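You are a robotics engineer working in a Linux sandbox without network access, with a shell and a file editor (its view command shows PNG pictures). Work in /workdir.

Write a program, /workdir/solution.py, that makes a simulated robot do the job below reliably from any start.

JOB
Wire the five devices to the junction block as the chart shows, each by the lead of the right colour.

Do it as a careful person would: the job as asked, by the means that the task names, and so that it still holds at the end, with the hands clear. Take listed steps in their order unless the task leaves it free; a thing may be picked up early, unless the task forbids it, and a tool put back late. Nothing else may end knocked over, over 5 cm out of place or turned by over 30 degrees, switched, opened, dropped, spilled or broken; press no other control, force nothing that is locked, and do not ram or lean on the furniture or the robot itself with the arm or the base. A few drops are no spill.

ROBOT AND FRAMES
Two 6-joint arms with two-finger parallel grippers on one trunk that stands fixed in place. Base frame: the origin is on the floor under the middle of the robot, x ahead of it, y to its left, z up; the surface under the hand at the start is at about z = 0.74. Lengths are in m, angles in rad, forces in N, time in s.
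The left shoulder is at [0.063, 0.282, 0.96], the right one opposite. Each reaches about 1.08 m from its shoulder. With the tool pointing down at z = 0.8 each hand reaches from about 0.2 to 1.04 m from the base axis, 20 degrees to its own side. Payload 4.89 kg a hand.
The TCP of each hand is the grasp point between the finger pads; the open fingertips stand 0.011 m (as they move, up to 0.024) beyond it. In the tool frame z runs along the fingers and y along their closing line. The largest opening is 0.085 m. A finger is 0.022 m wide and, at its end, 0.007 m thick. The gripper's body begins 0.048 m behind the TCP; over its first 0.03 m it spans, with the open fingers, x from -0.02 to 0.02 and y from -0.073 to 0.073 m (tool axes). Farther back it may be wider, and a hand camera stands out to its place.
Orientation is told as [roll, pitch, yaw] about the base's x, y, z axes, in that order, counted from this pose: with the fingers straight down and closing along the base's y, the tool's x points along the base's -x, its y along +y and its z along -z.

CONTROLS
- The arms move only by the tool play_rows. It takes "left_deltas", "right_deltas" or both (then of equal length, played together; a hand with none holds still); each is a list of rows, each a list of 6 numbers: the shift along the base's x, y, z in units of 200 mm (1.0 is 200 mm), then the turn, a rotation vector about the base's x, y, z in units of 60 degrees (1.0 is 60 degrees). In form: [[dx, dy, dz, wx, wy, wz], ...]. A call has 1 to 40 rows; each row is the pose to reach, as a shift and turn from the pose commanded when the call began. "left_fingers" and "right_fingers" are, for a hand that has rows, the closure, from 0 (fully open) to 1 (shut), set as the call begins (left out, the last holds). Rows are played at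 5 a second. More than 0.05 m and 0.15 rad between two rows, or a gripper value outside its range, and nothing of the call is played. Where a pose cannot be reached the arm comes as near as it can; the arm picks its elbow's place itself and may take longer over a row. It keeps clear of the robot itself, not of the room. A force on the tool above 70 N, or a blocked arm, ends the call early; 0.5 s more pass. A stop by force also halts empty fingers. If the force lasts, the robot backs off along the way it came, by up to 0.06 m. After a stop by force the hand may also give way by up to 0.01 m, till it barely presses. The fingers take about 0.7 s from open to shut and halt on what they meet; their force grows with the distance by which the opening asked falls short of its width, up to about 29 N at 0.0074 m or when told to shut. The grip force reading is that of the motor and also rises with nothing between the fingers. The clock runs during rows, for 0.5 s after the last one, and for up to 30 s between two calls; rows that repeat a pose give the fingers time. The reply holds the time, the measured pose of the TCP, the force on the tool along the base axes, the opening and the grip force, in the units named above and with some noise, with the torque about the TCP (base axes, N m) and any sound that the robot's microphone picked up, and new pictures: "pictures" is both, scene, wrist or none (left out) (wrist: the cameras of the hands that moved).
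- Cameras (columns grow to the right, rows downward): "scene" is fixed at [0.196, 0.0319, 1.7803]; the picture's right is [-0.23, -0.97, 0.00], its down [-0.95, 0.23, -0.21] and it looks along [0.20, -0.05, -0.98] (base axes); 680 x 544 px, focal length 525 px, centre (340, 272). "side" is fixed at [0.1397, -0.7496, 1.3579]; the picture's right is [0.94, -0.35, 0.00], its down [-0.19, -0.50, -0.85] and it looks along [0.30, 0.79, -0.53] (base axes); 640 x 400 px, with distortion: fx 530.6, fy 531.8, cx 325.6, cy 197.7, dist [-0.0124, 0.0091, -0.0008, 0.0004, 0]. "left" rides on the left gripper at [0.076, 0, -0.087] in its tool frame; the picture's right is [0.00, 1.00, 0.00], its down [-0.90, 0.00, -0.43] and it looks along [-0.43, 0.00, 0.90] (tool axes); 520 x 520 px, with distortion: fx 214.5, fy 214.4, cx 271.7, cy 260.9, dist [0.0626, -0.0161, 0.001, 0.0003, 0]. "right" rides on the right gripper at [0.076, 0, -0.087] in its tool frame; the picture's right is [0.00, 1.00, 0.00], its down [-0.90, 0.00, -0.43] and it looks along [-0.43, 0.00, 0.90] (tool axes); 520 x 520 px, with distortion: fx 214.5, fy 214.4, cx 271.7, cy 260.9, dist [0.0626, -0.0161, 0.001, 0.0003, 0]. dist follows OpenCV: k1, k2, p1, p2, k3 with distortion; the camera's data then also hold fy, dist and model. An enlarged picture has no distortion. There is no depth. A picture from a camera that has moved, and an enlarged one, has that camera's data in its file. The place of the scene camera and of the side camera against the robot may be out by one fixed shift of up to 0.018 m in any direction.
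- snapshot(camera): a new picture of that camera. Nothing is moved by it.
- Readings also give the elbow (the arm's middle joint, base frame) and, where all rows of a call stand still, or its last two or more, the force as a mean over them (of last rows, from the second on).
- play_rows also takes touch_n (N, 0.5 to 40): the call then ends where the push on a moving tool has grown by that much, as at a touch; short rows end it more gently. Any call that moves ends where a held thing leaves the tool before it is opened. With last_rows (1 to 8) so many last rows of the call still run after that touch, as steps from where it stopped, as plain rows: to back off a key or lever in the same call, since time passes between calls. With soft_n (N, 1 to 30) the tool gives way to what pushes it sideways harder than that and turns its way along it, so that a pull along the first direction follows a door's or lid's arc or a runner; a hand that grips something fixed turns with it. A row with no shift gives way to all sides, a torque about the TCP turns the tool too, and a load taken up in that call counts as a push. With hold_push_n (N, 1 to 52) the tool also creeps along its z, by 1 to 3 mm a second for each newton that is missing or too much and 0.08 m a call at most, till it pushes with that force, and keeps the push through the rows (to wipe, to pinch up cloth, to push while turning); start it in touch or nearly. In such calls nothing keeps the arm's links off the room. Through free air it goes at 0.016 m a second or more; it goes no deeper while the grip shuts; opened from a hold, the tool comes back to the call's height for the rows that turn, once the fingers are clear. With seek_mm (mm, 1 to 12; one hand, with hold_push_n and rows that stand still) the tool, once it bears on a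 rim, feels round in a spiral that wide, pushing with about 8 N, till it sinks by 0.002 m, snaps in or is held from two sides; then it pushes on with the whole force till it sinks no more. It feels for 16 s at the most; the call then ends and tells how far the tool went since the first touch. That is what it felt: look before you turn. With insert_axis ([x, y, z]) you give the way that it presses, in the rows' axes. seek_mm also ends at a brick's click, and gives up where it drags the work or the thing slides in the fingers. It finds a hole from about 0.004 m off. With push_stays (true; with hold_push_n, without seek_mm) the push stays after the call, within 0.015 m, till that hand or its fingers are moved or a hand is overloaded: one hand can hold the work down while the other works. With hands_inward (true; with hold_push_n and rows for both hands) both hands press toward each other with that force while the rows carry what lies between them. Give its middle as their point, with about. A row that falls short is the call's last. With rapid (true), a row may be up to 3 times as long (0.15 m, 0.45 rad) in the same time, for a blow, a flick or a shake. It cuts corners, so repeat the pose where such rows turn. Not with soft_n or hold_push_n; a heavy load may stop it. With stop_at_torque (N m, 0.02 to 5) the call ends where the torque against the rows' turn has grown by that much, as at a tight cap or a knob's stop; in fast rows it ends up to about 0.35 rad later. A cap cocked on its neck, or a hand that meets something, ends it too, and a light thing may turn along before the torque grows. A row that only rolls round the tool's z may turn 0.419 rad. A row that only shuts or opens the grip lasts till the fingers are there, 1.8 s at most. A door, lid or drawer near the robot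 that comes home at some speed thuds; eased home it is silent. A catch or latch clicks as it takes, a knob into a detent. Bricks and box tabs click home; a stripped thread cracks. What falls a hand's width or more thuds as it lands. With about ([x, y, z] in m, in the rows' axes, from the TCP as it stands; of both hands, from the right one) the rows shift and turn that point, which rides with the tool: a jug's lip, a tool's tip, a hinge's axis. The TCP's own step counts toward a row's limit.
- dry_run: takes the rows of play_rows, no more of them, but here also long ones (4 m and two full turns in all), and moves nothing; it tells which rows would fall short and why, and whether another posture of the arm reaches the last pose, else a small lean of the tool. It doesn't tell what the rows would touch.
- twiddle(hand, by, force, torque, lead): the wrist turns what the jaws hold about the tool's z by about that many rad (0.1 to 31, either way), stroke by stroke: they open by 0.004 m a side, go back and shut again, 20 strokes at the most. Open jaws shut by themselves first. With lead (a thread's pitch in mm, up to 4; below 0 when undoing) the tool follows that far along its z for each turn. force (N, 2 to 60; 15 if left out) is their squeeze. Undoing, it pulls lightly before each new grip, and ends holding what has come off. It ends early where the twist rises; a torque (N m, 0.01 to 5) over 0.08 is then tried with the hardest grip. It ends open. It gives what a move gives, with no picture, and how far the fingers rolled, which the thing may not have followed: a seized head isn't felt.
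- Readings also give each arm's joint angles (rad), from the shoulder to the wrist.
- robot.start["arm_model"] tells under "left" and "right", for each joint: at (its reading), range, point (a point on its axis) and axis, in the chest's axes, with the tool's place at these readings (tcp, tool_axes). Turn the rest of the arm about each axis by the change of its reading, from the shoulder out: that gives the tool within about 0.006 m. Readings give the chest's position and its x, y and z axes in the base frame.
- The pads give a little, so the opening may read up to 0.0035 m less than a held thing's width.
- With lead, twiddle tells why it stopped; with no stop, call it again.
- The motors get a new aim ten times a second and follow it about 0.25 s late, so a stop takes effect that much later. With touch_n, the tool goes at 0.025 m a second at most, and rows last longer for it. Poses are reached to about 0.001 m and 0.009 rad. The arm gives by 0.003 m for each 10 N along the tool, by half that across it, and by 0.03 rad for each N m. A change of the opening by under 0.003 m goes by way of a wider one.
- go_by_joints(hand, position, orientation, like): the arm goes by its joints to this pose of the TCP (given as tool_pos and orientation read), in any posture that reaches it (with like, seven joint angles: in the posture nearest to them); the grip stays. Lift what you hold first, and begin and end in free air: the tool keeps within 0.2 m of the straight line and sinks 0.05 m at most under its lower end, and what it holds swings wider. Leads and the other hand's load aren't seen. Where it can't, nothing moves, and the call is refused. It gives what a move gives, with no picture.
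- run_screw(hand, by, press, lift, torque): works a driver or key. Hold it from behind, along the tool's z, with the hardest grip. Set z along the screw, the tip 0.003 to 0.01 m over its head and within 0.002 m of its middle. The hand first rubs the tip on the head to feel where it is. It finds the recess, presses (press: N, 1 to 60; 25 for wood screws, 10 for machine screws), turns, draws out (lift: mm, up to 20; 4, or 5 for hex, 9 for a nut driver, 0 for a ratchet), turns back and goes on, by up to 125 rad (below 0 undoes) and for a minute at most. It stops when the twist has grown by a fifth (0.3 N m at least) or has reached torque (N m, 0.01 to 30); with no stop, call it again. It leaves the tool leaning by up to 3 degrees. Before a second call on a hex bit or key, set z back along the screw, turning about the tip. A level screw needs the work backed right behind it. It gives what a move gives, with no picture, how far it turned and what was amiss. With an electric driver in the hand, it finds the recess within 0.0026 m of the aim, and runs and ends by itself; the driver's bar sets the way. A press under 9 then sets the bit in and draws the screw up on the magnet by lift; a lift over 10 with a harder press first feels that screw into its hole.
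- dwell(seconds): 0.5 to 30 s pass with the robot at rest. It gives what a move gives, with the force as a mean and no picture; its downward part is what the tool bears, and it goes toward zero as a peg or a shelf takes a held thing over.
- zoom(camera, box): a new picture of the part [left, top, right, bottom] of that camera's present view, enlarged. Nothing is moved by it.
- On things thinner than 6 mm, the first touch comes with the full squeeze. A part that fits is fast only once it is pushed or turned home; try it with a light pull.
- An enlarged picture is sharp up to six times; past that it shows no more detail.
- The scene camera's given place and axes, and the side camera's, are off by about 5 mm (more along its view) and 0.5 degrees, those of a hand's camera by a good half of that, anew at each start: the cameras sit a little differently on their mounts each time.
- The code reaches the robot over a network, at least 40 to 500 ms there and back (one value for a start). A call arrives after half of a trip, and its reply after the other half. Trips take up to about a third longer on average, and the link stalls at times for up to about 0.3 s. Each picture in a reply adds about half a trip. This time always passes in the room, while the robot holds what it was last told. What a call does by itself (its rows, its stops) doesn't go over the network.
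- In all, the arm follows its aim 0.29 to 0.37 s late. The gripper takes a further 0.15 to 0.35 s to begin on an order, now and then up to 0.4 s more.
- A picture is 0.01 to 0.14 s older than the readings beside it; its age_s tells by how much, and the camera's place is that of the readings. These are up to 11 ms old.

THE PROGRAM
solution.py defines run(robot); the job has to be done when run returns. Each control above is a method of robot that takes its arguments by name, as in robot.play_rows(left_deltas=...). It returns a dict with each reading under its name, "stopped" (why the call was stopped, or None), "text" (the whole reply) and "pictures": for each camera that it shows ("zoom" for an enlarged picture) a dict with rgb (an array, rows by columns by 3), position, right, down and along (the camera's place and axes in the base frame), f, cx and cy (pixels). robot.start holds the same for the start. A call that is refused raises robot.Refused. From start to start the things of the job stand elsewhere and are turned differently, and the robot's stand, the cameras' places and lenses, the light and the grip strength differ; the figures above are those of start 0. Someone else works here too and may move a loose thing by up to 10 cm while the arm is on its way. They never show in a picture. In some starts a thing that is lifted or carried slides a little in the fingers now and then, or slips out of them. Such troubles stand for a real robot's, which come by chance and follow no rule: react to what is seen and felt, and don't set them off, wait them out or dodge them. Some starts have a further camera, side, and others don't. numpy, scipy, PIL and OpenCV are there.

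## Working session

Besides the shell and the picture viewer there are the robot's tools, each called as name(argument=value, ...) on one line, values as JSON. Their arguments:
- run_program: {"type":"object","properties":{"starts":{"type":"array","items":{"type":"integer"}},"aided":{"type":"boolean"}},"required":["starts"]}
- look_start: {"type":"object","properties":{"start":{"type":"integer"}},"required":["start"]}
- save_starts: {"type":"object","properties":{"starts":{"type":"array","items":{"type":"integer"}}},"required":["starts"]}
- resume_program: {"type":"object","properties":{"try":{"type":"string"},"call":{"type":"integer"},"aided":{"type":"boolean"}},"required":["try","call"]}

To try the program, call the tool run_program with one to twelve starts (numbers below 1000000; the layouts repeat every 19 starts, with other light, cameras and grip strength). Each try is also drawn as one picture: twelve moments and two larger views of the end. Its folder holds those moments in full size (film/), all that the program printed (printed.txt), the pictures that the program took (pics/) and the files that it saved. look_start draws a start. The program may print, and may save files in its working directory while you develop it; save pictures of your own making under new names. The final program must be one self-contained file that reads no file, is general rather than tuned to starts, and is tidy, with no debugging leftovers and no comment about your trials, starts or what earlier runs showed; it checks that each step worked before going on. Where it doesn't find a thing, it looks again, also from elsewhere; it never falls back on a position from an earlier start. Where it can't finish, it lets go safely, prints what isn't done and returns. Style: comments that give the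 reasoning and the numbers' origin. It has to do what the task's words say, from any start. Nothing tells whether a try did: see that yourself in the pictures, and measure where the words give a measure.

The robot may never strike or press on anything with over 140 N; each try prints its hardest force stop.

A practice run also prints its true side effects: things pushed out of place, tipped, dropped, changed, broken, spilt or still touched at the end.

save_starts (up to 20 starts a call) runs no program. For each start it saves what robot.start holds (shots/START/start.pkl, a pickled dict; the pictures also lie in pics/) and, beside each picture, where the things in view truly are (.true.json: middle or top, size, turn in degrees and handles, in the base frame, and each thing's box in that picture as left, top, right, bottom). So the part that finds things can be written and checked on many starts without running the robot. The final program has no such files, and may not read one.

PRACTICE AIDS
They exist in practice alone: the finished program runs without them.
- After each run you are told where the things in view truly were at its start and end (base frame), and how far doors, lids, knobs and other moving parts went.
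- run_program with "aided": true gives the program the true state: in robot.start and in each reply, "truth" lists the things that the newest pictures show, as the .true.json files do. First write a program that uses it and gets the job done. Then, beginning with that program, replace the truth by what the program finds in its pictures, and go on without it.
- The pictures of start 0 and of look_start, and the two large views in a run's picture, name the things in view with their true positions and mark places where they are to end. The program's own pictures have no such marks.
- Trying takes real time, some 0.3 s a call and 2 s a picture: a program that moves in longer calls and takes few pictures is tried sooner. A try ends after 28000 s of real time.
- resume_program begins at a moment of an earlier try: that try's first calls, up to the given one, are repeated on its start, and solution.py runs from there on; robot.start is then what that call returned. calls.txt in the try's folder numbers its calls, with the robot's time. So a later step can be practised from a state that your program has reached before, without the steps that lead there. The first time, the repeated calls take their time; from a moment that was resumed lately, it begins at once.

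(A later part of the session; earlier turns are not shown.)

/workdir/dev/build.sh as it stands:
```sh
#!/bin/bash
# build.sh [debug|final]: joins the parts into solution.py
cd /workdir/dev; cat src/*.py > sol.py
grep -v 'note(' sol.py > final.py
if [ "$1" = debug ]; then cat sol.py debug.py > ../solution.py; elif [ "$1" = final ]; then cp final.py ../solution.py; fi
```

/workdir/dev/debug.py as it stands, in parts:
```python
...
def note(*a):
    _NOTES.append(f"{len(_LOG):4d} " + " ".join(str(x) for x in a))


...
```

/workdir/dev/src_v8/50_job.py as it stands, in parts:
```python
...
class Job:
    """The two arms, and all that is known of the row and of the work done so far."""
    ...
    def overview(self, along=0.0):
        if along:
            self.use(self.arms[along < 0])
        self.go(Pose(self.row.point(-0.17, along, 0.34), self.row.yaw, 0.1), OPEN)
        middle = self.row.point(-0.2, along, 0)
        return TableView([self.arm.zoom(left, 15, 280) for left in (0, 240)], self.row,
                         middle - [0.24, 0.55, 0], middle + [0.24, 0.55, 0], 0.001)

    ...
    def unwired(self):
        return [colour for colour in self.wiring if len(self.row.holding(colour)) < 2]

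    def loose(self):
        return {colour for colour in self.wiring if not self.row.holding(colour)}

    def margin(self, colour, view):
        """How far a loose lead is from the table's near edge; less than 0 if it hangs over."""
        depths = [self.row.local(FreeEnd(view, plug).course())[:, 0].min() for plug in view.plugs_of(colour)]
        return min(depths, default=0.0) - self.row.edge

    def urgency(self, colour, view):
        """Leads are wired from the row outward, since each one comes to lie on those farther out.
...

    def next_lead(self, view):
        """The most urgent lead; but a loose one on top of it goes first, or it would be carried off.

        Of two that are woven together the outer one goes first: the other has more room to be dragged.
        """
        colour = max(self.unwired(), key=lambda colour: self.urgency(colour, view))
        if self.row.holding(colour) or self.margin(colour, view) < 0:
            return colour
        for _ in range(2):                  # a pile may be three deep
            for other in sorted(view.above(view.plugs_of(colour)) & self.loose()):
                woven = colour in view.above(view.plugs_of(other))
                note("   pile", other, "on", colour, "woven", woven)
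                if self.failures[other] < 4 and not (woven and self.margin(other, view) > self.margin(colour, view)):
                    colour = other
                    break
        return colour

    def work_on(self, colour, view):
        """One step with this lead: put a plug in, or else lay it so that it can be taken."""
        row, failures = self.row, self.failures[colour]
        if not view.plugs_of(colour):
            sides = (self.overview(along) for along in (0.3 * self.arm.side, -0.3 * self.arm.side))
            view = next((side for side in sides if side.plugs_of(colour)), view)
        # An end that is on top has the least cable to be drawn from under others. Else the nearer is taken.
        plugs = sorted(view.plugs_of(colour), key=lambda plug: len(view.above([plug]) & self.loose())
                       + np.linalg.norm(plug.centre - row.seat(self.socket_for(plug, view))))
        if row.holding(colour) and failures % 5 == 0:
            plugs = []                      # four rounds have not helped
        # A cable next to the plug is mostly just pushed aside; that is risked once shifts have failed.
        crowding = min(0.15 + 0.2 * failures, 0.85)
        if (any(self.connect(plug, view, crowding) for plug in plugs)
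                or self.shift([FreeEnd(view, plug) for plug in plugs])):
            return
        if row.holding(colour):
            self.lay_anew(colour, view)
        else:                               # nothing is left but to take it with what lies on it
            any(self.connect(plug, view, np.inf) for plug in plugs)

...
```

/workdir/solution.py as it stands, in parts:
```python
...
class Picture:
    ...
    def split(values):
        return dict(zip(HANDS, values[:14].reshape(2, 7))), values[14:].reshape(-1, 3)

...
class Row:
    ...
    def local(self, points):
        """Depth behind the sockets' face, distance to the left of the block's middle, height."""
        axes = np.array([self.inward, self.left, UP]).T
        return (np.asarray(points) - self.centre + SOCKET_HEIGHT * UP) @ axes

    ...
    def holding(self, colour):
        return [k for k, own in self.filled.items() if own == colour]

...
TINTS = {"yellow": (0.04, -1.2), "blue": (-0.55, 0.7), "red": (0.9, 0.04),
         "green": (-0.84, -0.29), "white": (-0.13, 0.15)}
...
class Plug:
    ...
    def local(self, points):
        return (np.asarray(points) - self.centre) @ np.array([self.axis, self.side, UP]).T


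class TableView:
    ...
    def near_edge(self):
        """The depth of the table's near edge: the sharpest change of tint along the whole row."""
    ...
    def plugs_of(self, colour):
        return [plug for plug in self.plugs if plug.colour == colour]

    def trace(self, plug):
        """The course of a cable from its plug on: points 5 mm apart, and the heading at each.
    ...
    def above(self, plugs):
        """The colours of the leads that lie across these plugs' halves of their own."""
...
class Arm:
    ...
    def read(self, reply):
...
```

```bash
cd /workdir/dev; python3 - <<'E'
p='src/50_job.py';s=open(p).read()
a=s.index("    def next_lead(self, view):");b=s.index("    def work_on(self, colour, view):")
s=s[:a]+'''    def whole_view(self, colour, view):
        """This view, or one from farther aside if the lead runs out of it at a side."""
        plugs = view.plugs_of(colour)
        course = max((view.trace(plug)[0] for plug in plugs), key=len, default=())
        if 0 < len(course) < 90 and abs((course[-1] - view.pictures[0].position) @ self.row.left) > 0.2:
            aside = self.overview(np.clip(self.row.local(course[-1])[1], -0.3, 0.3))
            note("   aside", colour, len(course), len(aside.plugs_of(colour)))
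            if len(aside.plugs_of(colour)) >= len(plugs):
                return aside
        return view

    def goes_first(self, upper, lower, view):
        """Whether a loose lead that lies across another one is to be lifted before it.

        Left lying, it would be carried off; only a lead that hangs over the edge can't wait for that.
        If the two are woven together, either one draws the other up by its bend. That pushes the
        other's plugs outward, so the lead whose plugs are nearer to the edge goes first.
        """
        note("   pile", upper, "on", lower, "woven", lower in view.above(view.plugs_of(upper)))
        if lower not in view.above(view.plugs_of(upper)):
            return self.margin(lower, view) >= 0
        plugs = view.plugs_of(upper) + view.plugs_of(lower)
        return min(plugs, key=lambda plug: self.row.local(plug.centre)[0]).colour == upper

    def next_lead(self, view):
        """The most urgent lead, or else one that is in its way."""
        colour = max(self.unwired(), key=lambda colour: self.urgency(colour, view))
        for _ in range(0 if self.row.holding(colour) else 3):       # a pile may be several deep
            view = self.whole_view(colour, view)
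            uppers = [upper for upper in sorted(view.above(view.plugs_of(colour)) & self.loose())
                      if self.failures[upper] < 4 and self.goes_first(upper, colour, view)]
            if not uppers:
                break
            colour = uppers[0]
        return colour

'''+s[b:]
open(p,'w').write(s)
E
cat > e7.py <<'E'


def _wire(self):
    self.row.edge = self.overview().near_edge()
    note("FIRST", self.next_lead(self.overview()))
    for along in (0.3, -0.3, 0.0):
        view = self.overview(along)
        note("pairs", along, {a: (sorted(view.above(view.plugs_of(a))), [len(view.trace(p)[0]) for p in view.plugs_of(a)]) for a in TINTS if view.plugs_of(a)})
    for c in TINTS:
        self.urgency = lambda colour, view: colour == c
        note("IF", c, "->", self.next_lead(view))


Job.wire = _wire
E
./build.sh debug; python3 lint.py; cat e7.py >> ../solution.py
```

```text
unused run
undefined []
1548 lines
```

run_program(starts=[0,1,2,3,4,5,6,7,8,9,10,12], aided=true)

```text
start 0: the program ran to its end; ended at 82 s after 42 calls; force stops 0; side effects: none; picture: runs/033_start0/film.png
truly, at the start (base frame, m): yellow lead middle [0.569, 0.233, 0.743]; yellow plug middle [0.511, 0.107, 0.747], turned 101.0 degrees; yellow plug middle [0.549, 0.085, 0.747], turned 1.0 degrees; blue lead middle [0.504, -0.249, 0.745]; blue plug middle [0.489, -0.105, 0.747], turned -8.0 degrees; blue plug middle [0.536, -0.112, 0.747], turned -126.0 degrees; red lead middle [0.332, 0.068, 0.743]; red plug middle [0.297, -0.074, 0.747], turned 99.0 degrees; red plug middle [0.341, -0.078, 0.747], turned 136.0 degrees; green lead middle [0.425, 0.148, 0.743]; green plug middle [0.332, 0.036, 0.747], turned -66.0 degrees; green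 plug middle [0.369, 0.014, 0.747], turned 23.0 degrees; white lead middle [0.431, -0.213, 0.743]; white plug middle [0.392, -0.071, 0.747], turned 172.0 degrees; white plug middle [0.422, -0.072, 0.747], turned 76.0 degrees; wiring chart middle [0.838, 0.008, 0.873], turned -90.0 degrees
truly, at the end (base frame, m): yellow lead middle [0.569, 0.233, 0.743]; yellow plug middle [0.511, 0.107, 0.747], turned 101.0 degrees; yellow plug middle [0.549, 0.085, 0.747], turned 1.0 degrees; blue lead middle [0.504, -0.249, 0.745]; blue plug middle [0.489, -0.105, 0.747], turned -8.0 degrees; blue plug middle [0.536, -0.112, 0.747], turned -126.0 degrees; red lead middle [0.332, 0.068, 0.743]; red plug middle [0.297, -0.074, 0.747], turned 99.0 degrees; red plug middle [0.341, -0.078, 0.747], turned 136.0 degrees; green lead middle [0.425, 0.148, 0.743]; green plug middle [0.332, 0.036, 0.747], turned -66.0 degrees; green plug middle [0.369, 0.014, 0.747], turned 23.0 degrees; white lead middle [0.431, -0.213, 0.743]; white plug middle [0.392, -0.071, 0.747], turned 172.0 degrees; white plug middle [0.422, -0.072, 0.747], turned 76.0 degrees
Not done: the yellow lead has 0 of its 2 plugs in; the blue lead has 0 of its 2 plugs in; the red lead has 0 of its 2 plugs in; the green lead has 0 of its 2 plugs in; the white lead has 0 of its 2 plugs in

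start 1: the program ran to its end; ended at 82 s after 42 calls; force stops 0; side effects: none; picture: runs/033_start1/film.png
truly, at the start (base frame, m): yellow lead middle [0.513, 0.248, 0.743]; yellow plug middle [0.49, 0.103, 0.747], turned 127.0 degrees; yellow plug middle [0.534, 0.103, 0.747], turned 41.0 degrees; blue lead middle [0.383, -0.292, 0.745]; blue plug middle [0.313, -0.157, 0.748], turned -56.0 degrees; blue plug middle [0.373, -0.151, 0.748], turned -114.0 degrees; red lead middle [0.281, 0.188, 0.743]; red plug middle [0.247, 0.042, 0.747], turned 68.0 degrees; red plug middle [0.298, 0.047, 0.747], turned 35.0 degrees; green lead middle [0.359, 0.265, 0.745]; green plug middle [0.343, 0.119, 0.747], turned -171.0 degrees; green plug middle [0.389, 0.131, 0.748], turned -10.0 degrees; white lead middle [0.387, -0.205, 0.743]; white plug middle [0.46, -0.078, 0.747], turned 96.0 degrees; white plug middle [0.494, -0.107, 0.747], turned 19.0 degrees; wiring chart middle [0.785, -0.106, 0.873], turned -92.0 degrees
truly, at the end (base frame, m): yellow lead middle [0.513, 0.248, 0.743]; yellow plug middle [0.49, 0.103, 0.747], turned 127.0 degrees; yellow plug middle [0.534, 0.103, 0.747], turned 41.0 degrees; blue lead middle [0.383, -0.292, 0.745]; blue plug middle [0.313, -0.157, 0.748], turned -56.0 degrees; blue plug middle [0.373, -0.151, 0.748], turned -114.0 degrees; red lead middle [0.281, 0.188, 0.743]; red plug middle [0.247, 0.042, 0.747], turned 68.0 degrees; red plug middle [0.298, 0.047, 0.747], turned 35.0 degrees; green lead middle [0.359, 0.265, 0.745]; green plug middle [0.343, 0.119, 0.747], turned -171.0 degrees; green plug middle [0.389, 0.131, 0.748], turned -10.0 degrees; white lead middle [0.387, -0.205, 0.743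]; white plug middle [0.46, -0.078, 0.747], turned 96.0 degrees; white plug middle [0.494, -0.107, 0.747], turned 19.0 degrees
Not done: the yellow lead has 0 of its 2 plugs in; the blue lead has 0 of its 2 plugs in; the red lead has 0 of its 2 plugs in; the green lead has 0 of its 2 plugs in; the white lead has 0 of its 2 plugs in

start 2: the program ran to its end; ended at 58 s after 31 calls; force stops 0; side effects: none; picture: runs/033_start2/film.png
truly, at the start (base frame, m): yellow lead middle [0.406, 0.22, 0.743]; yellow plug middle [0.459, 0.084, 0.747], turned 157.0 degrees; yellow plug middle [0.497, 0.105, 0.747], turned 71.0 degrees; blue lead middle [0.367, -0.343, 0.743]; blue plug middle [0.347, -0.198, 0.747], turned 21.0 degrees; blue plug middle [0.392, -0.199, 0.747], turned 51.0 degrees; red lead middle [0.248, 0.237, 0.744]; red plug middle [0.238, 0.091, 0.747], turned 179.0 degrees; red plug middle [0.279, 0.095, 0.747], turned -175.0 degrees; green lead middle [0.294, 0.235, 0.743]; green plug middle [0.323, 0.088, 0.747], turned 103.0 degrees; green plug middle [0.362, 0.11, 0.747], turned 41.0 degrees; white lead middle [0.484, -0.19, 0.743]; white plug middle [0.47, -0.045, 0.747], turned 137.0 degrees; white plug middle [0.514, -0.047, 0.747], turned 29.0 degrees; wiring chart middle [0.786, -0.007, 0.873], turned -87.0 degrees
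truly, at the end (base frame, m): yellow lead middle [0.406, 0.22, 0.743]; yellow plug middle [0.459, 0.084, 0.747], turned 157.0 degrees; yellow plug middle [0.497, 0.105, 0.747], turned 71.0 degrees; blue lead middle [0.367, -0.343, 0.743]; blue plug middle [0.347, -0.198, 0.747], turned 21.0 degrees; blue plug middle [0.392, -0.199, 0.747], turned 51.0 degrees; red lead middle [0.248, 0.237, 0.744]; red plug middle [0.238, 0.091, 0.747], turned 179.0 degrees; red plug middle [0.279, 0.095, 0.747], turned -175.0 degrees; green lead middle [0.294, 0.235, 0.743]; green plug middle [0.323, 0.088, 0.747], turned 103.0 degrees; green plug middle [0.362, 0.11, 0.747], turned 41.0 degrees; white lead middle [0.484, -0.19, 0.743]; white plug middle [0.47, -0.045, 0.747], turned 137.0 degrees; white plug middle [0.514, -0.047, 0.747], turned 29.0 degrees
Stopped (TypeError): list indices must be integers or slices, not numpy.bool
Not done: the yellow lead has 0 of its 2 plugs in; the blue lead has 0 of its 2 plugs in; the red lead has 0 of its 2 plugs in; the green lead has 0 of its 2 plugs in; the white lead has 0 of its 2 plugs in

start 3: the program ran to its end; ended at 84 s after 42 calls; force stops 0; side effects: none; picture: runs/033_start3/film.png
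truly, at the start (base frame, m): yellow lead middle [0.435, 0.133, 0.743]; yellow plug middle [0.433, -0.013, 0.747], turned 130.0 degrees; yellow plug middle [0.477, -0.007, 0.747], turned 54.0 degrees; blue lead middle [0.341, -0.169, 0.743]; blue plug middle [0.303, -0.029, 0.747], turned 29.0 degrees; blue plug middle [0.347, -0.024, 0.747], turned 59.0 degrees; red lead middle [0.296, 0.289, 0.744]; red plug middle [0.266, 0.138, 0.747], turned 79.0 degrees; red plug middle [0.312, 0.156, 0.748], turned -163.0 degrees; green lead middle [0.36, 0.223, 0.744]; green plug middle [0.367, 0.084, 0.747], turned 27.0 degrees; green plug middle [0.386, 0.078, 0.747], turned 6.0 degrees; white lead middle [0.488, -0.285, 0.743]; white plug middle [0.42, -0.156, 0.747], turned 159.0 degrees; white plug middle [0.461, -0.141, 0.747], turned 51.0 degrees; wiring chart middle [0.765, 0.039, 0.873], turned -93.0 degrees
truly, at the end (base frame, m): yellow lead middle [0.435, 0.133, 0.743]; yellow plug middle [0.433, -0.013, 0.747], turned 130.0 degrees; yellow plug middle [0.477, -0.007, 0.747], turned 54.0 degrees; blue lead middle [0.341, -0.169, 0.743]; blue plug middle [0.303, -0.029, 0.747], turned 29.0 degrees; blue plug middle [0.347, -0.024, 0.747], turned 59.0 degrees; red lead middle [0.296, 0.289, 0.744]; red plug middle [0.266, 0.138, 0.747], turned 79.0 degrees; red plug middle [0.312, 0.156, 0.748], turned -163.0 degrees; green lead middle [0.36, 0.223, 0.744]; green plug middle [0.367, 0.084, 0.747], turned 27.0 degrees; green plug middle [0.386, 0.078, 0.747], turned 6.0 degrees; white lead middle [0.488, -0.285, 0.743]; white plug middle [0.42, -0.156, 0.747], turned 159.0 degrees; white plug middle [0.461, -0.141, 0.747], turned 51.0 degrees
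Stopped (TypeError): list indices must be integers or slices, not numpy.bool
Not done: the yellow lead has 0 of its 2 plugs in; the blue lead has 0 of its 2 plugs in; the red lead has 0 of its 2 plugs in; the green lead has 0 of its 2 plugs in; the white lead has 0 of its 2 plugs in

start 4: the program ran to its end; ended at 55 s after 31 calls; force stops 0; side effects: none; picture: runs/033_start4/film.png
truly, at the start (base frame, m): yellow lead middle [0.443, 0.246, 0.743]; yellow plug middle [0.419, 0.102, 0.747], turned 126.0 degrees; yellow plug middle [0.463, 0.101, 0.747], turned 40.0 degrees; blue lead middle [0.244, -0.122, 0.742]; blue plug middle [0.299, 0.013, 0.747], turned -26.0 degrees; blue plug middle [0.336, -0.009, 0.747], turned -26.0 degrees; red lead middle [0.225, 0.315, 0.739]; red plug middle [0.264, 0.177, 0.747], turned -151.0 degrees; red plug middle [0.309, 0.192, 0.747], turned -156.0 degrees; green lead middle [0.353, 0.265, 0.743]; green plug middle [0.317, 0.123, 0.747], turned 73.0 degrees; green plug middle [0.36, 0.119, 0.747], turned 49.0 degrees; white lead middle [0.498, -0.299, 0.743]; white plug middle [0.431, -0.172, 0.747], turned -177.0 degrees; white plug middle [0.47, -0.154, 0.747], turned 42.0 degrees; wiring chart middle [0.77, -0.038, 0.873], turned -86.0 degrees
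truly, at the end (base frame, m): yellow lead middle [0.443, 0.246, 0.743]; yellow plug middle [0.419, 0.102, 0.747], turned 126.0 degrees; yellow plug middle [0.463, 0.101, 0.747], turned 40.0 degrees; blue lead middle [0.244, -0.122, 0.742]; blue plug middle [0.299, 0.013, 0.747], turned -26.0 degrees; blue plug middle [0.336, -0.009, 0.747], turned -26.0 degrees; red lead middle [0.225, 0.315, 0.739]; red plug middle [0.264, 0.177, 0.747], turned -151.0 degrees; red plug middle [0.309, 0.192, 0.747], turned -156.0 degrees; green lead middle [0.353, 0.265, 0.743]; green plug middle [0.317, 0.123, 0.747], turned 73.0 degrees; green plug middle [0.36, 0.119, 0.747], turned 49.0 degrees; white lead middle [0.498, -0.299, 0.743]; white plug middle [0.431, -0.172, 0.747], turned -177.0 degrees; white plug middle [0.47, -0.154, 0.747], turned 42.0 degrees
Stopped (TypeError): list indices must be integers or slices, not numpy.bool
Not done: the yellow lead has 0 of its 2 plugs in; the blue lead has 0 of its 2 plugs in; the red lead has 0 of its 2 plugs in; the green lead has 0 of its 2 plugs in; the white lead has 0 of its 2 plugs in

start 5: the program ran to its end; ended at 93 s after 42 calls; force stops 0; side effects: none; picture: runs/033_start5/film.png
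truly, at the start (base frame, m): yellow lead middle [0.421, 0.139, 0.743]; yellow plug middle [0.388, -0.003, 0.747], turned 147.0 degrees; yellow plug middle [0.433, -0.007, 0.747], turned 28.0 degrees; blue lead middle [0.411, -0.283, 0.745]; blue plug middle [0.324, -0.161, 0.747], turned -153.0 degrees; blue plug middle [0.367, -0.148, 0.747], turned -159.0 degrees; red lead middle [0.315, 0.296, 0.743]; red plug middle [0.257, 0.16, 0.747], turned 55.0 degrees; red plug middle [0.289, 0.155, 0.747], turned 137.0 degrees; green lead middle [0.404, 0.206, 0.748]; green plug middle [0.452, 0.07, 0.747], turned -156.0 degrees; green plug middle [0.499, 0.099, 0.747], turned -134.0 degrees; white lead middle [0.5, -0.29, 0.744]; white plug middle [0.492, -0.147, 0.747], turned 162.0 degrees; white plug middle [0.535, -0.147, 0.747], turned 165.0 degrees; wiring chart middle [0.783, -0.036, 0.873], turned -81.0 degrees
truly, at the end (base frame, m): yellow lead middle [0.421, 0.139, 0.743]; yellow plug middle [0.388, -0.003, 0.747], turned 147.0 degrees; yellow plug middle [0.433, -0.007, 0.747], turned 28.0 degrees; blue lead middle [0.411, -0.283, 0.745]; blue plug middle [0.324, -0.161, 0.747], turned -153.0 degrees; blue plug middle [0.367, -0.148, 0.747], turned -159.0 degrees; red lead middle [0.315, 0.296, 0.743]; red plug middle [0.257, 0.16, 0.747], turned 55.0 degrees; red plug middle [0.289, 0.155, 0.747], turned 137.0 degrees; green lead middle [0.404, 0.206, 0.748]; green plug middle [0.452, 0.07, 0.747], turned -156.0 degrees; green plug middle [0.499, 0.099, 0.747], turned -134.0 degrees; white lead middle [0.5, -0.29, 0.744]; white plug middle [0.492, -0.147, 0.747], turned 162.0 degrees; white plug middle [0.535, -0.147, 0.747], turned 165.0 degrees
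Not done: the yellow lead has 0 of its 2 plugs in; the blue lead has 0 of its 2 plugs in; the red lead has 0 of its 2 plugs in; the green lead has 0 of its 2 plugs in; the white lead has 0 of its 2 plugs in

start 6: the program ran to its end; ended at 61 s after 31 calls; force stops 0; side effects: none; picture: runs/033_start6/film.png
truly, at the start (base frame, m): yellow lead middle [0.522, 0.185, 0.743]; yellow plug middle [0.528, 0.037, 0.747], turned 159.0 degrees; yellow plug middle [0.567, 0.056, 0.747], turned 58.0 degrees; blue lead middle [0.446, -0.279, 0.743]; blue plug middle [0.436, -0.134, 0.747], turned 17.0 degrees; blue plug middle [0.48, -0.137, 0.747], turned 47.0 degrees; red lead middle [0.311, 0.17, 0.734]; red plug middle [0.352, 0.03, 0.747], turned -153.0 degrees; red plug middle [0.391, 0.05, 0.747], turned -153.0 degrees; green lead middle [0.427, 0.308, 0.743]; green plug middle [0.454, 0.165, 0.747], turned 137.0 degrees; green plug middle [0.496, 0.18, 0.747], turned 81.0 degrees; white lead middle [0.563, -0.325, 0.743]; white plug middle [0.565, -0.18, 0.747], turned 131.0 degrees; white plug middle [0.608, -0.186, 0.747], turned 23.0 degrees; wiring chart middle [0.86, -0.009, 0.873], turned -92.0 degrees
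truly, at the end (base frame, m): yellow lead middle [0.522, 0.185, 0.743]; yellow plug middle [0.528, 0.037, 0.747], turned 159.0 degrees; yellow plug middle [0.567, 0.056, 0.747], turned 58.0 degrees; blue lead middle [0.446, -0.279, 0.743]; blue plug middle [0.436, -0.134, 0.747], turned 17.0 degrees; blue plug middle [0.48, -0.137, 0.747], turned 47.0 degrees; red lead middle [0.311, 0.17, 0.734]; red plug middle [0.352, 0.03, 0.747], turned -153.0 degrees; red plug middle [0.391, 0.05, 0.747], turned -153.0 degrees; green lead middle [0.427, 0.308, 0.743]; green plug middle [0.454, 0.165, 0.747], turned 137.0 degrees; green plug middle [0.496, 0.18, 0.747], turned 81.0 degrees; white lead middle [0.563, -0.325, 0.743]; white plug middle [0.565, -0.18, 0.747], turned 131.0 degrees; white plug middle [0.608, -0.186, 0.747], turned 23.0 degrees
Stopped (TypeError): list indices must be integers or slices, not numpy.bool
Not done: the yellow lead has 0 of its 2 plugs in; the blue lead has 0 of its 2 plugs in; the red lead has 0 of its 2 plugs in; the green lead has 0 of its 2 plugs in; the white lead has 0 of its 2 plugs in

start 7: the program ran to its end; ended at 91 s after 42 calls; force stops 0; side effects: none; picture: runs/033_start7/film.png
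truly, at the start (base frame, m): yellow lead middle [0.62, 0.333, 0.743]; yellow plug middle [0.566, 0.198, 0.747], turned 114.0 degrees; yellow plug middle [0.609, 0.188, 0.747], turned 28.0 degrees; blue lead middle [0.567, -0.151, 0.743]; blue plug middle [0.479, -0.063, 0.747], turned 28.0 degrees; blue plug middle [0.495, -0.008, 0.747], turned 68.0 degrees; red lead middle [0.419, 0.121, 0.743]; red plug middle [0.356, -0.008, 0.747], turned 105.0 degrees; red plug middle [0.397, -0.025, 0.747], turned 60.0 degrees; green lead middle [0.459, 0.272, 0.744]; green plug middle [0.433, 0.126, 0.747], turned -59.0 degrees; green plug middle [0.479, 0.13, 0.747], turned 30.0 degrees; white lead middle [0.547, -0.239, 0.744]; white plug middle [0.484, -0.109, 0.747], turned 115.0 degrees; white plug middle [0.529, -0.093, 0.747], turned -163.0 degrees
truly, at the end (base frame, m): yellow lead middle [0.62, 0.333, 0.743]; yellow plug middle [0.566, 0.198, 0.747], turned 114.0 degrees; yellow plug middle [0.609, 0.188, 0.747], turned 28.0 degrees; blue lead middle [0.567, -0.151, 0.743]; blue plug middle [0.479, -0.063, 0.747], turned 28.0 degrees; blue plug middle [0.495, -0.008, 0.747], turned 68.0 degrees; red lead middle [0.419, 0.121, 0.743]; red plug middle [0.356, -0.008, 0.747], turned 105.0 degrees; red plug middle [0.397, -0.025, 0.747], turned 60.0 degrees; green lead middle [0.459, 0.272, 0.744]; green plug middle [0.433, 0.126, 0.747], turned -59.0 degrees; green plug middle [0.479, 0.13, 0.747], turned 30.0 degrees; white lead middle [0.547, -0.239, 0.744]; white plug middle [0.484, -0.109, 0.747], turned 115.0 degrees; white plug middle [0.529, -0.093, 0.747], turned -163.0 degrees
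Not done: the yellow lead has 0 of its 2 plugs in; the blue lead has 0 of its 2 plugs in; the red lead has 0 of its 2 plugs in; the green lead has 0 of its 2 plugs in; the white lead has 0 of its 2 plugs in

start 8: the program ran to its end; ended at 88 s after 42 calls; force stops 0; side effects: none; picture: runs/033_start8/film.png
truly, at the start (base frame, m): yellow lead middle [0.41, 0.121, 0.746]; yellow plug middle [0.436, -0.02, 0.747], turned 163.0 degrees; yellow plug middle [0.478, -0.006, 0.747], turned 37.0 degrees; blue lead middle [0.309, -0.248, 0.743]; blue plug middle [0.291, -0.104, 0.747], turned 20.0 degrees; blue plug middle [0.335, -0.105, 0.747], turned 50.0 degrees; red lead middle [0.312, 0.121, 0.743]; red plug middle [0.286, -0.004, 0.747], turned 61.0 degrees; red plug middle [0.324, -0.026, 0.747], turned 120.0 degrees; green lead middle [0.422, 0.282, 0.743]; green plug middle [0.334, 0.165, 0.747], turned 57.0 degrees; green plug middle [0.373, 0.144, 0.747], turned 25.0 degrees; white lead middle [0.516, -0.257, 0.743]; white plug middle [0.449, -0.138, 0.747], turned -166.0 degrees; white plug middle [0.483, -0.112, 0.747], turned 57.0 degrees; wiring chart middle [0.758, 0.031, 0.873], turned -89.0 degrees
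truly, at the end (base frame, m): yellow lead middle [0.41, 0.121, 0.746]; yellow plug middle [0.436, -0.02, 0.747], turned 163.0 degrees; yellow plug middle [0.478, -0.006, 0.747], turned 37.0 degrees; blue lead middle [0.309, -0.248, 0.743]; blue plug middle [0.291, -0.104, 0.747], turned 20.0 degrees; blue plug middle [0.335, -0.105, 0.747], turned 50.0 degrees; red lead middle [0.312, 0.121, 0.743]; red plug middle [0.286, -0.004, 0.747], turned 61.0 degrees; red plug middle [0.324, -0.026, 0.747], turned 120.0 degrees; green lead middle [0.422, 0.282, 0.743]; green plug middle [0.334, 0.165, 0.747], turned 57.0 degrees; green plug middle [0.373, 0.144, 0.747], turned 25.0 degrees; white lead middle [0.516, -0.257, 0.743]; white plug middle [0.449, -0.138, 0.747], turned -166.0 degrees; white plug middle [0.483, -0.112, 0.747], turned 57.0 degrees
Not done: the yellow lead has 0 of its 2 plugs in; the blue lead has 0 of its 2 plugs in; the red lead has 0 of its 2 plugs in; the green lead has 0 of its 2 plugs in; the white lead has 0 of its 2 plugs in

start 9: the program ran to its end; ended at 51 s after 31 calls; force stops 0; side effects: none; picture: runs/033_start9/film.png
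truly, at the start (base frame, m): yellow lead middle [0.484, 0.089, 0.743]; yellow plug middle [0.511, -0.054, 0.747], turned 144.0 degrees; yellow plug middle [0.552, -0.039, 0.747], turned 63.0 degrees; blue lead middle [0.473, -0.451, 0.743]; blue plug middle [0.398, -0.327, 0.747], turned 43.0 degrees; blue plug middle [0.439, -0.31, 0.747], turned 59.0 degrees; red lead middle [0.252, 0.23, 0.73]; red plug middle [0.317, 0.1, 0.747], turned -141.0 degrees; red plug middle [0.352, 0.128, 0.747], turned -143.0 degrees; green lead middle [0.387, 0.067, 0.743]; green plug middle [0.358, -0.079, 0.747], turned 138.0 degrees; green plug middle [0.401, -0.072, 0.747], turned 51.0 degrees; white lead middle [0.395, -0.308, 0.746]; white plug middle [0.422, -0.166, 0.747], turned 139.0 degrees; white plug middle [0.462, -0.182, 0.747], turned 2.0 degrees; wiring chart middle [0.86, -0.111, 0.873], turned -90.0 degrees
truly, at the end (base frame, m): yellow lead middle [0.484, 0.089, 0.743]; yellow plug middle [0.511, -0.054, 0.747], turned 144.0 degrees; yellow plug middle [0.552, -0.039, 0.747], turned 63.0 degrees; blue lead middle [0.473, -0.451, 0.743]; blue plug middle [0.398, -0.327, 0.747], turned 43.0 degrees; blue plug middle [0.439, -0.31, 0.747], turned 59.0 degrees; red lead middle [0.252, 0.23, 0.73]; red plug middle [0.317, 0.1, 0.747], turned -141.0 degrees; red plug middle [0.352, 0.128, 0.747], turned -143.0 degrees; green lead middle [0.387, 0.067, 0.743]; green plug middle [0.358, -0.079, 0.747], turned 138.0 degrees; green plug middle [0.401, -0.072, 0.747], turned 51.0 degrees; white lead middle [0.395, -0.308, 0.746]; white plug middle [0.422, -0.166, 0.747], turned 139.0 degrees; white plug middle [0.462, -0.182, 0.747], turned 2.0 degrees
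Stopped (TypeError): list indices must be integers or slices, not numpy.bool
Not done: the yellow lead has 0 of its 2 plugs in; the blue lead has 0 of its 2 plugs in; the red lead has 0 of its 2 plugs in; the green lead has 0 of its 2 plugs in; the white lead has 0 of its 2 plugs in

start 10: the program ran to its end; ended at 88 s after 42 calls; force stops 0; side effects: none; picture: runs/033_start10/film.png
truly, at the start (base frame, m): yellow lead middle [0.591, 0.346, 0.743]; yellow plug middle [0.56, 0.204, 0.747], turned 123.0 degrees; yellow plug middle [0.604, 0.201, 0.747], turned 37.0 degrees; blue lead middle [0.469, -0.058, 0.744]; blue plug middle [0.383, 0.058, 0.747], turned 31.0 degrees; blue plug middle [0.422, 0.081, 0.747], turned 33.0 degrees; red lead middle [0.38, 0.294, 0.743]; red plug middle [0.365, 0.149, 0.747], turned 110.0 degrees; red plug middle [0.408, 0.151, 0.747], turned 141.0 degrees; green lead middle [0.48, 0.231, 0.743]; green plug middle [0.515, 0.089, 0.747], turned 143.0 degrees; green plug middle [0.556, 0.106, 0.747], turned 69.0 degrees; white lead middle [0.525, -0.139, 0.744]; white plug middle [0.57, 0.002, 0.747], turned 149.0 degrees; white plug middle [0.612, -0.024, 0.747], turned 152.0 degrees; wiring chart middle [0.885, 0.145, 0.873], turned -93.0 degrees
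truly, at the end (base frame, m): yellow lead middle [0.591, 0.346, 0.743]; yellow plug middle [0.56, 0.204, 0.747], turned 123.0 degrees; yellow plug middle [0.604, 0.201, 0.747], turned 37.0 degrees; blue lead middle [0.469, -0.058, 0.744]; blue plug middle [0.383, 0.058, 0.747], turned 31.0 degrees; blue plug middle [0.422, 0.081, 0.747], turned 33.0 degrees; red lead middle [0.38, 0.294, 0.743]; red plug middle [0.365, 0.149, 0.747], turned 110.0 degrees; red plug middle [0.408, 0.151, 0.747], turned 141.0 degrees; green lead middle [0.48, 0.231, 0.743]; green plug middle [0.515, 0.089, 0.747], turned 143.0 degrees; green plug middle [0.556, 0.106, 0.747], turned 69.0 degrees; white lead middle [0.525, -0.139, 0.744]; white plug middle [0.57, 0.002, 0.747], turned 149.0 degrees; white plug middle [0.612, -0.024, 0.747], turned 152.0 degrees
Not done: the yellow lead has 0 of its 2 plugs in; the blue lead has 0 of its 2 plugs in; the red lead has 0 of its 2 plugs in; the green lead has 0 of its 2 plugs in; the white lead has 0 of its 2 plugs in

start 12: the program ran to its end; ended at 62 s after 31 calls; force stops 0; side effects: none; picture: runs/033_start12/film.png
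truly, at the start (base frame, m): yellow lead middle [0.558, 0.266, 0.743]; yellow plug middle [0.501, 0.131, 0.747], turned 113.0 degrees; yellow plug middle [0.543, 0.12, 0.747], turned 27.0 degrees; blue lead middle [0.37, -0.167, 0.743]; blue plug middle [0.383, -0.024, 0.747], turned 8.0 degrees; blue plug middle [0.426, -0.032, 0.747], turned 83.0 degrees; red lead middle [0.309, 0.257, 0.744]; red plug middle [0.291, 0.112, 0.747], turned 5.0 degrees; red plug middle [0.333, 0.113, 0.747], turned 5.0 degrees; green lead middle [0.338, 0.295, 0.745]; green plug middle [0.414, 0.17, 0.747], turned 37.0 degrees; green plug middle [0.444, 0.197, 0.747], turned 43.0 degrees; white lead middle [0.375, -0.232, 0.745]; white plug middle [0.445, -0.104, 0.747], turned 152.0 degrees; white plug middle [0.467, -0.122, 0.747], turned 142.0 degrees; wiring chart middle [0.828, 0.097, 0.873], turned -91.0 degrees
truly, at the end (base frame, m): yellow lead middle [0.558, 0.266, 0.743]; yellow plug middle [0.501, 0.131, 0.747], turned 113.0 degrees; yellow plug middle [0.543, 0.12, 0.747], turned 27.0 degrees; blue lead middle [0.37, -0.167, 0.743]; blue plug middle [0.383, -0.024, 0.747], turned 8.0 degrees; blue plug middle [0.426, -0.032, 0.747], turned 83.0 degrees; red lead middle [0.309, 0.257, 0.744]; red plug middle [0.291, 0.112, 0.747], turned 5.0 degrees; red plug middle [0.333, 0.113, 0.747], turned 5.0 degrees; green lead middle [0.338, 0.295, 0.745]; green plug middle [0.414, 0.17, 0.747], turned 37.0 degrees; green plug middle [0.444, 0.197, 0.747], turned 43.0 degrees; white lead middle [0.375, -0.232, 0.745]; white plug middle [0.445, -0.104, 0.747], turned 152.0 degrees; white plug middle [0.467, -0.122, 0.747], turned 142.0 degrees
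Stopped (TypeError): list indices must be integers or slices, not numpy.bool
Not done: the yellow lead has 0 of its 2 plugs in; the blue lead has 0 of its 2 plugs in; the red lead has 0 of its 2 plugs in; the green lead has 0 of its 2 plugs in; the white lead has 0 of its 2 plugs in
```

```bash
cd /workdir/dev; cp ../solution.py sol_e7.py; cp final_v8.py ../solution.py; for s in 0 1 2 3 4 5 6 7 8 9 10 12; do echo "== $s $(cat ../runs/033_start$s/printed.txt | grep Stopped)"; grep -E "FIRST|aside|IF" ../runs/033_start$s/notes.txt | awk '{$1="";printf "%s;",$0}'; echo; grep pairs ../runs/033_start$s/notes.txt | python3 -c "
import sys
for l in sys.stdin:
    a=l.split(None,3);d=eval(a[3]);print('   ',a[2],{k:v[0] for k,v in d.items() if v[0]},'cut:',[k for k,v in d.items() if max(v[1])<90])"; done
```

```text
== 0 
 FIRST yellow; IF yellow -> yellow; IF blue -> blue; IF red -> green; IF green -> green; IF white -> white;
    0.3 {'red': ['green']} cut: ['blue', 'white']
    -0.3 {} cut: ['yellow', 'red', 'green']
    0.0 {'red': ['green']} cut: []
== 1 
 FIRST yellow; IF yellow -> yellow; IF blue -> blue; IF red -> red; IF green -> green; IF white -> blue;
    0.3 {} cut: ['blue', 'white']
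    -0.3 {'white': ['blue']} cut: ['yellow', 'red']
    0.0 {'white': ['blue']} cut: []
== 2 Stopped (TypeError): list indices must be integers or slices, not numpy.bool

== 3 Stopped (TypeError): list indices must be integers or slices, not numpy.bool
 FIRST yellow; IF yellow -> yellow; IF blue -> blue;
    0.3 {'red': ['green'], 'green': ['red']} cut: ['blue', 'white']
    -0.3 {} cut: ['yellow', 'green']
    0.0 {'red': ['green'], 'green': ['red']} cut: ['red']
== 4 Stopped (TypeError): list indices must be integers or slices, not numpy.bool

== 5 
 FIRST blue; IF yellow -> green; IF blue -> blue; IF red -> red; IF green -> green; IF white -> blue;
    0.3 {'yellow': ['green']} cut: ['blue', 'white']
    -0.3 {'yellow': ['green'], 'blue': ['white'], 'green': ['yellow'], 'white': ['blue']} cut: ['yellow', 'green']
    0.0 {'yellow': ['green'], 'blue': ['white'], 'white': ['blue']} cut: []
== 6 Stopped (TypeError): list indices must be integers or slices, not numpy.bool

== 7 
 FIRST yellow; IF yellow -> yellow; IF blue -> white; IF red -> green; IF green -> green; IF white -> white;
    0.3 {'blue': ['white'], 'red': ['green']} cut: ['white']
    -0.3 {'blue': ['white']} cut: ['red']
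    0.0 {'blue': ['white'], 'red': ['green']} cut: []
== 8 
 FIRST white; IF yellow -> yellow; IF blue -> blue; IF red -> red; IF green -> yellow; IF white -> white;
    0.3 {'green': ['yellow']} cut: ['blue', 'white']
    -0.3 {} cut: ['yellow', 'red']
    0.0 {'green': ['yellow']} cut: []
== 9 Stopped (TypeError): list indices must be integers or slices, not numpy.bool

== 10 
 FIRST blue; IF yellow -> yellow; IF blue -> blue; IF red -> red; IF green -> green; IF white -> blue;
    0.3 {'white': ['blue']} cut: ['blue', 'white']
    -0.3 {'blue': ['white'], 'white': ['blue']} cut: ['yellow', 'red', 'green']
    0.0 {'blue': ['white'], 'white': ['blue']} cut: []
== 12 Stopped (TypeError): list indices must be integers or slices, not numpy.bool
```

```bash
cd /workdir/dev; cmp ../solution.py final_v8.py && echo "tidy v8 in place"; sed -i 's/self.use(self.arms\[along < 0\])/self.use(self.arms[0 if along > 0 else 1])/' src/50_job.py; grep -n "self.arms\[" src/*.py; ./build.sh; python3 lint.py; sed -n '/def whole_view/,/def wire/p' src/50_job.py
```

```text
tidy v8 in place
src/50_job.py:15:        self.arm = self.arms[1]
src/50_job.py:128:        for arm, along in zip(self.arms[::-1] * 3, (0, 0, -0.06, 0.06, -0.12, 0.12)):
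src/50_job.py:145:            self.use(self.arms[0 if along > 0 else 1])
unused run
undefined []
1548 lines
    def whole_view(self, colour, view):
        """This view, or one from farther aside if the lead runs out of it at a side."""
        plugs = view.plugs_of(colour)
        course = max((view.trace(plug)[0] for plug in plugs), key=len, default=())
        if 0 < len(course) < 90 and abs((course[-1] - view.pictures[0].position) @ self.row.left) > 0.2:
            aside = self.overview(np.clip(self.row.local(course[-1])[1], -0.3, 0.3))
            note("   aside", colour, len(course), len(aside.plugs_of(colour)))
            if len(aside.plugs_of(colour)) >= len(plugs):
                return aside
        return view

    def goes_first(self, upper, lower, view):
        """Whether a loose lead that lies across another one is to be lifted before it.

        Left lying, it would be carried off; only a lead that hangs over the edge can't wait for that.
        If the two are woven together, either one draws the other up by its bend. That pushes the
        other's plugs outward, so the lead whose plugs are nearer to the edge goes first.
        """
        note("   pile", upper, "on", lower, "woven", lower in view.above(view.plugs_of(upper)))
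        if lower not in view.above(view.plugs_of(upper)):
            return self.margin(lower, view) >= 0
        plugs = view.plugs_of(upper) + view.plugs_of(lower)
        return min(plugs, key=lambda plug: self.row.local(plug.centre)[0]).colour == upper

    def next_lead(self, view):
        """The most urgent lead, or else one that is in its way."""
        colour = max(self.unwired(), key=lambda colour: self.urgency(colour, view))
        for _ in range(0 if self.row.holding(colour) else 3):       # a pile may be several deep
            view = self.whole_view(colour, view)
            uppers = [upper for upper in sorted(view.above(view.plugs_of(colour)) & self.loose())
                      if self.failures[upper] < 4 and self.goes_first(upper, colour, view)]
            if not uppers:
                break
            colour = uppers[0]
        return colour

    def work_on(self, colour, view):
        """One step with this lead: put a plug in, or else lay it so that it can be taken."""
        row, failures = self.row, self.failures[colour]
        if not view.plugs_of(colour):
            sides = (self.overview(along) for along in (0.3 * self.arm.side, -0.3 * self.arm.side))
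            view = next((side for side in sides if side.plugs_of(colour)), view)
        # An end that is on top has the least cable to be drawn from under others. Else the nearer is taken.
        plugs = sorted(view.plugs_of(colour), key=lambda plug: len(view.above([plug]) & self.loose())
                       + np.linalg.norm(plug.centre - row.seat(self.socket_for(plug, view))))
        if row.holding(colour) and failures % 5 == 0:
            plugs = []                      # four rounds have not helped
        # A cable next to the plug is mostly just pushed aside; that is risked once shifts have failed.
        crowding = min(0.15 + 0.2 * failures, 0.85)
        if (any(self.connect(plug, view, crowding) for plug in plugs)
                or self.shift([FreeEnd(view, plug) for plug in plugs])):
            return
        if row.holding(colour):
            self.lay_anew(colour, view)
        else:                               # nothing is left but to take it with what lies on it
            any(self.connect(plug, view, np.inf) for plug in plugs)

    def wire(self):
```

```bash
cd /workdir/dev; ./build.sh final; python3 lint.py; rm -rf src_v9; cp -r src src_v9; cp final.py final_v9.py; cmp ../solution.py final_v9.py && python3 -c "import ast;ast.parse(open('../solution.py').read());print('ok')"; ls -d ../runs/*start2[2-9][0-9]
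```

```text
unused run
undefined []
1548 lines
ok
../runs/032_start221
```

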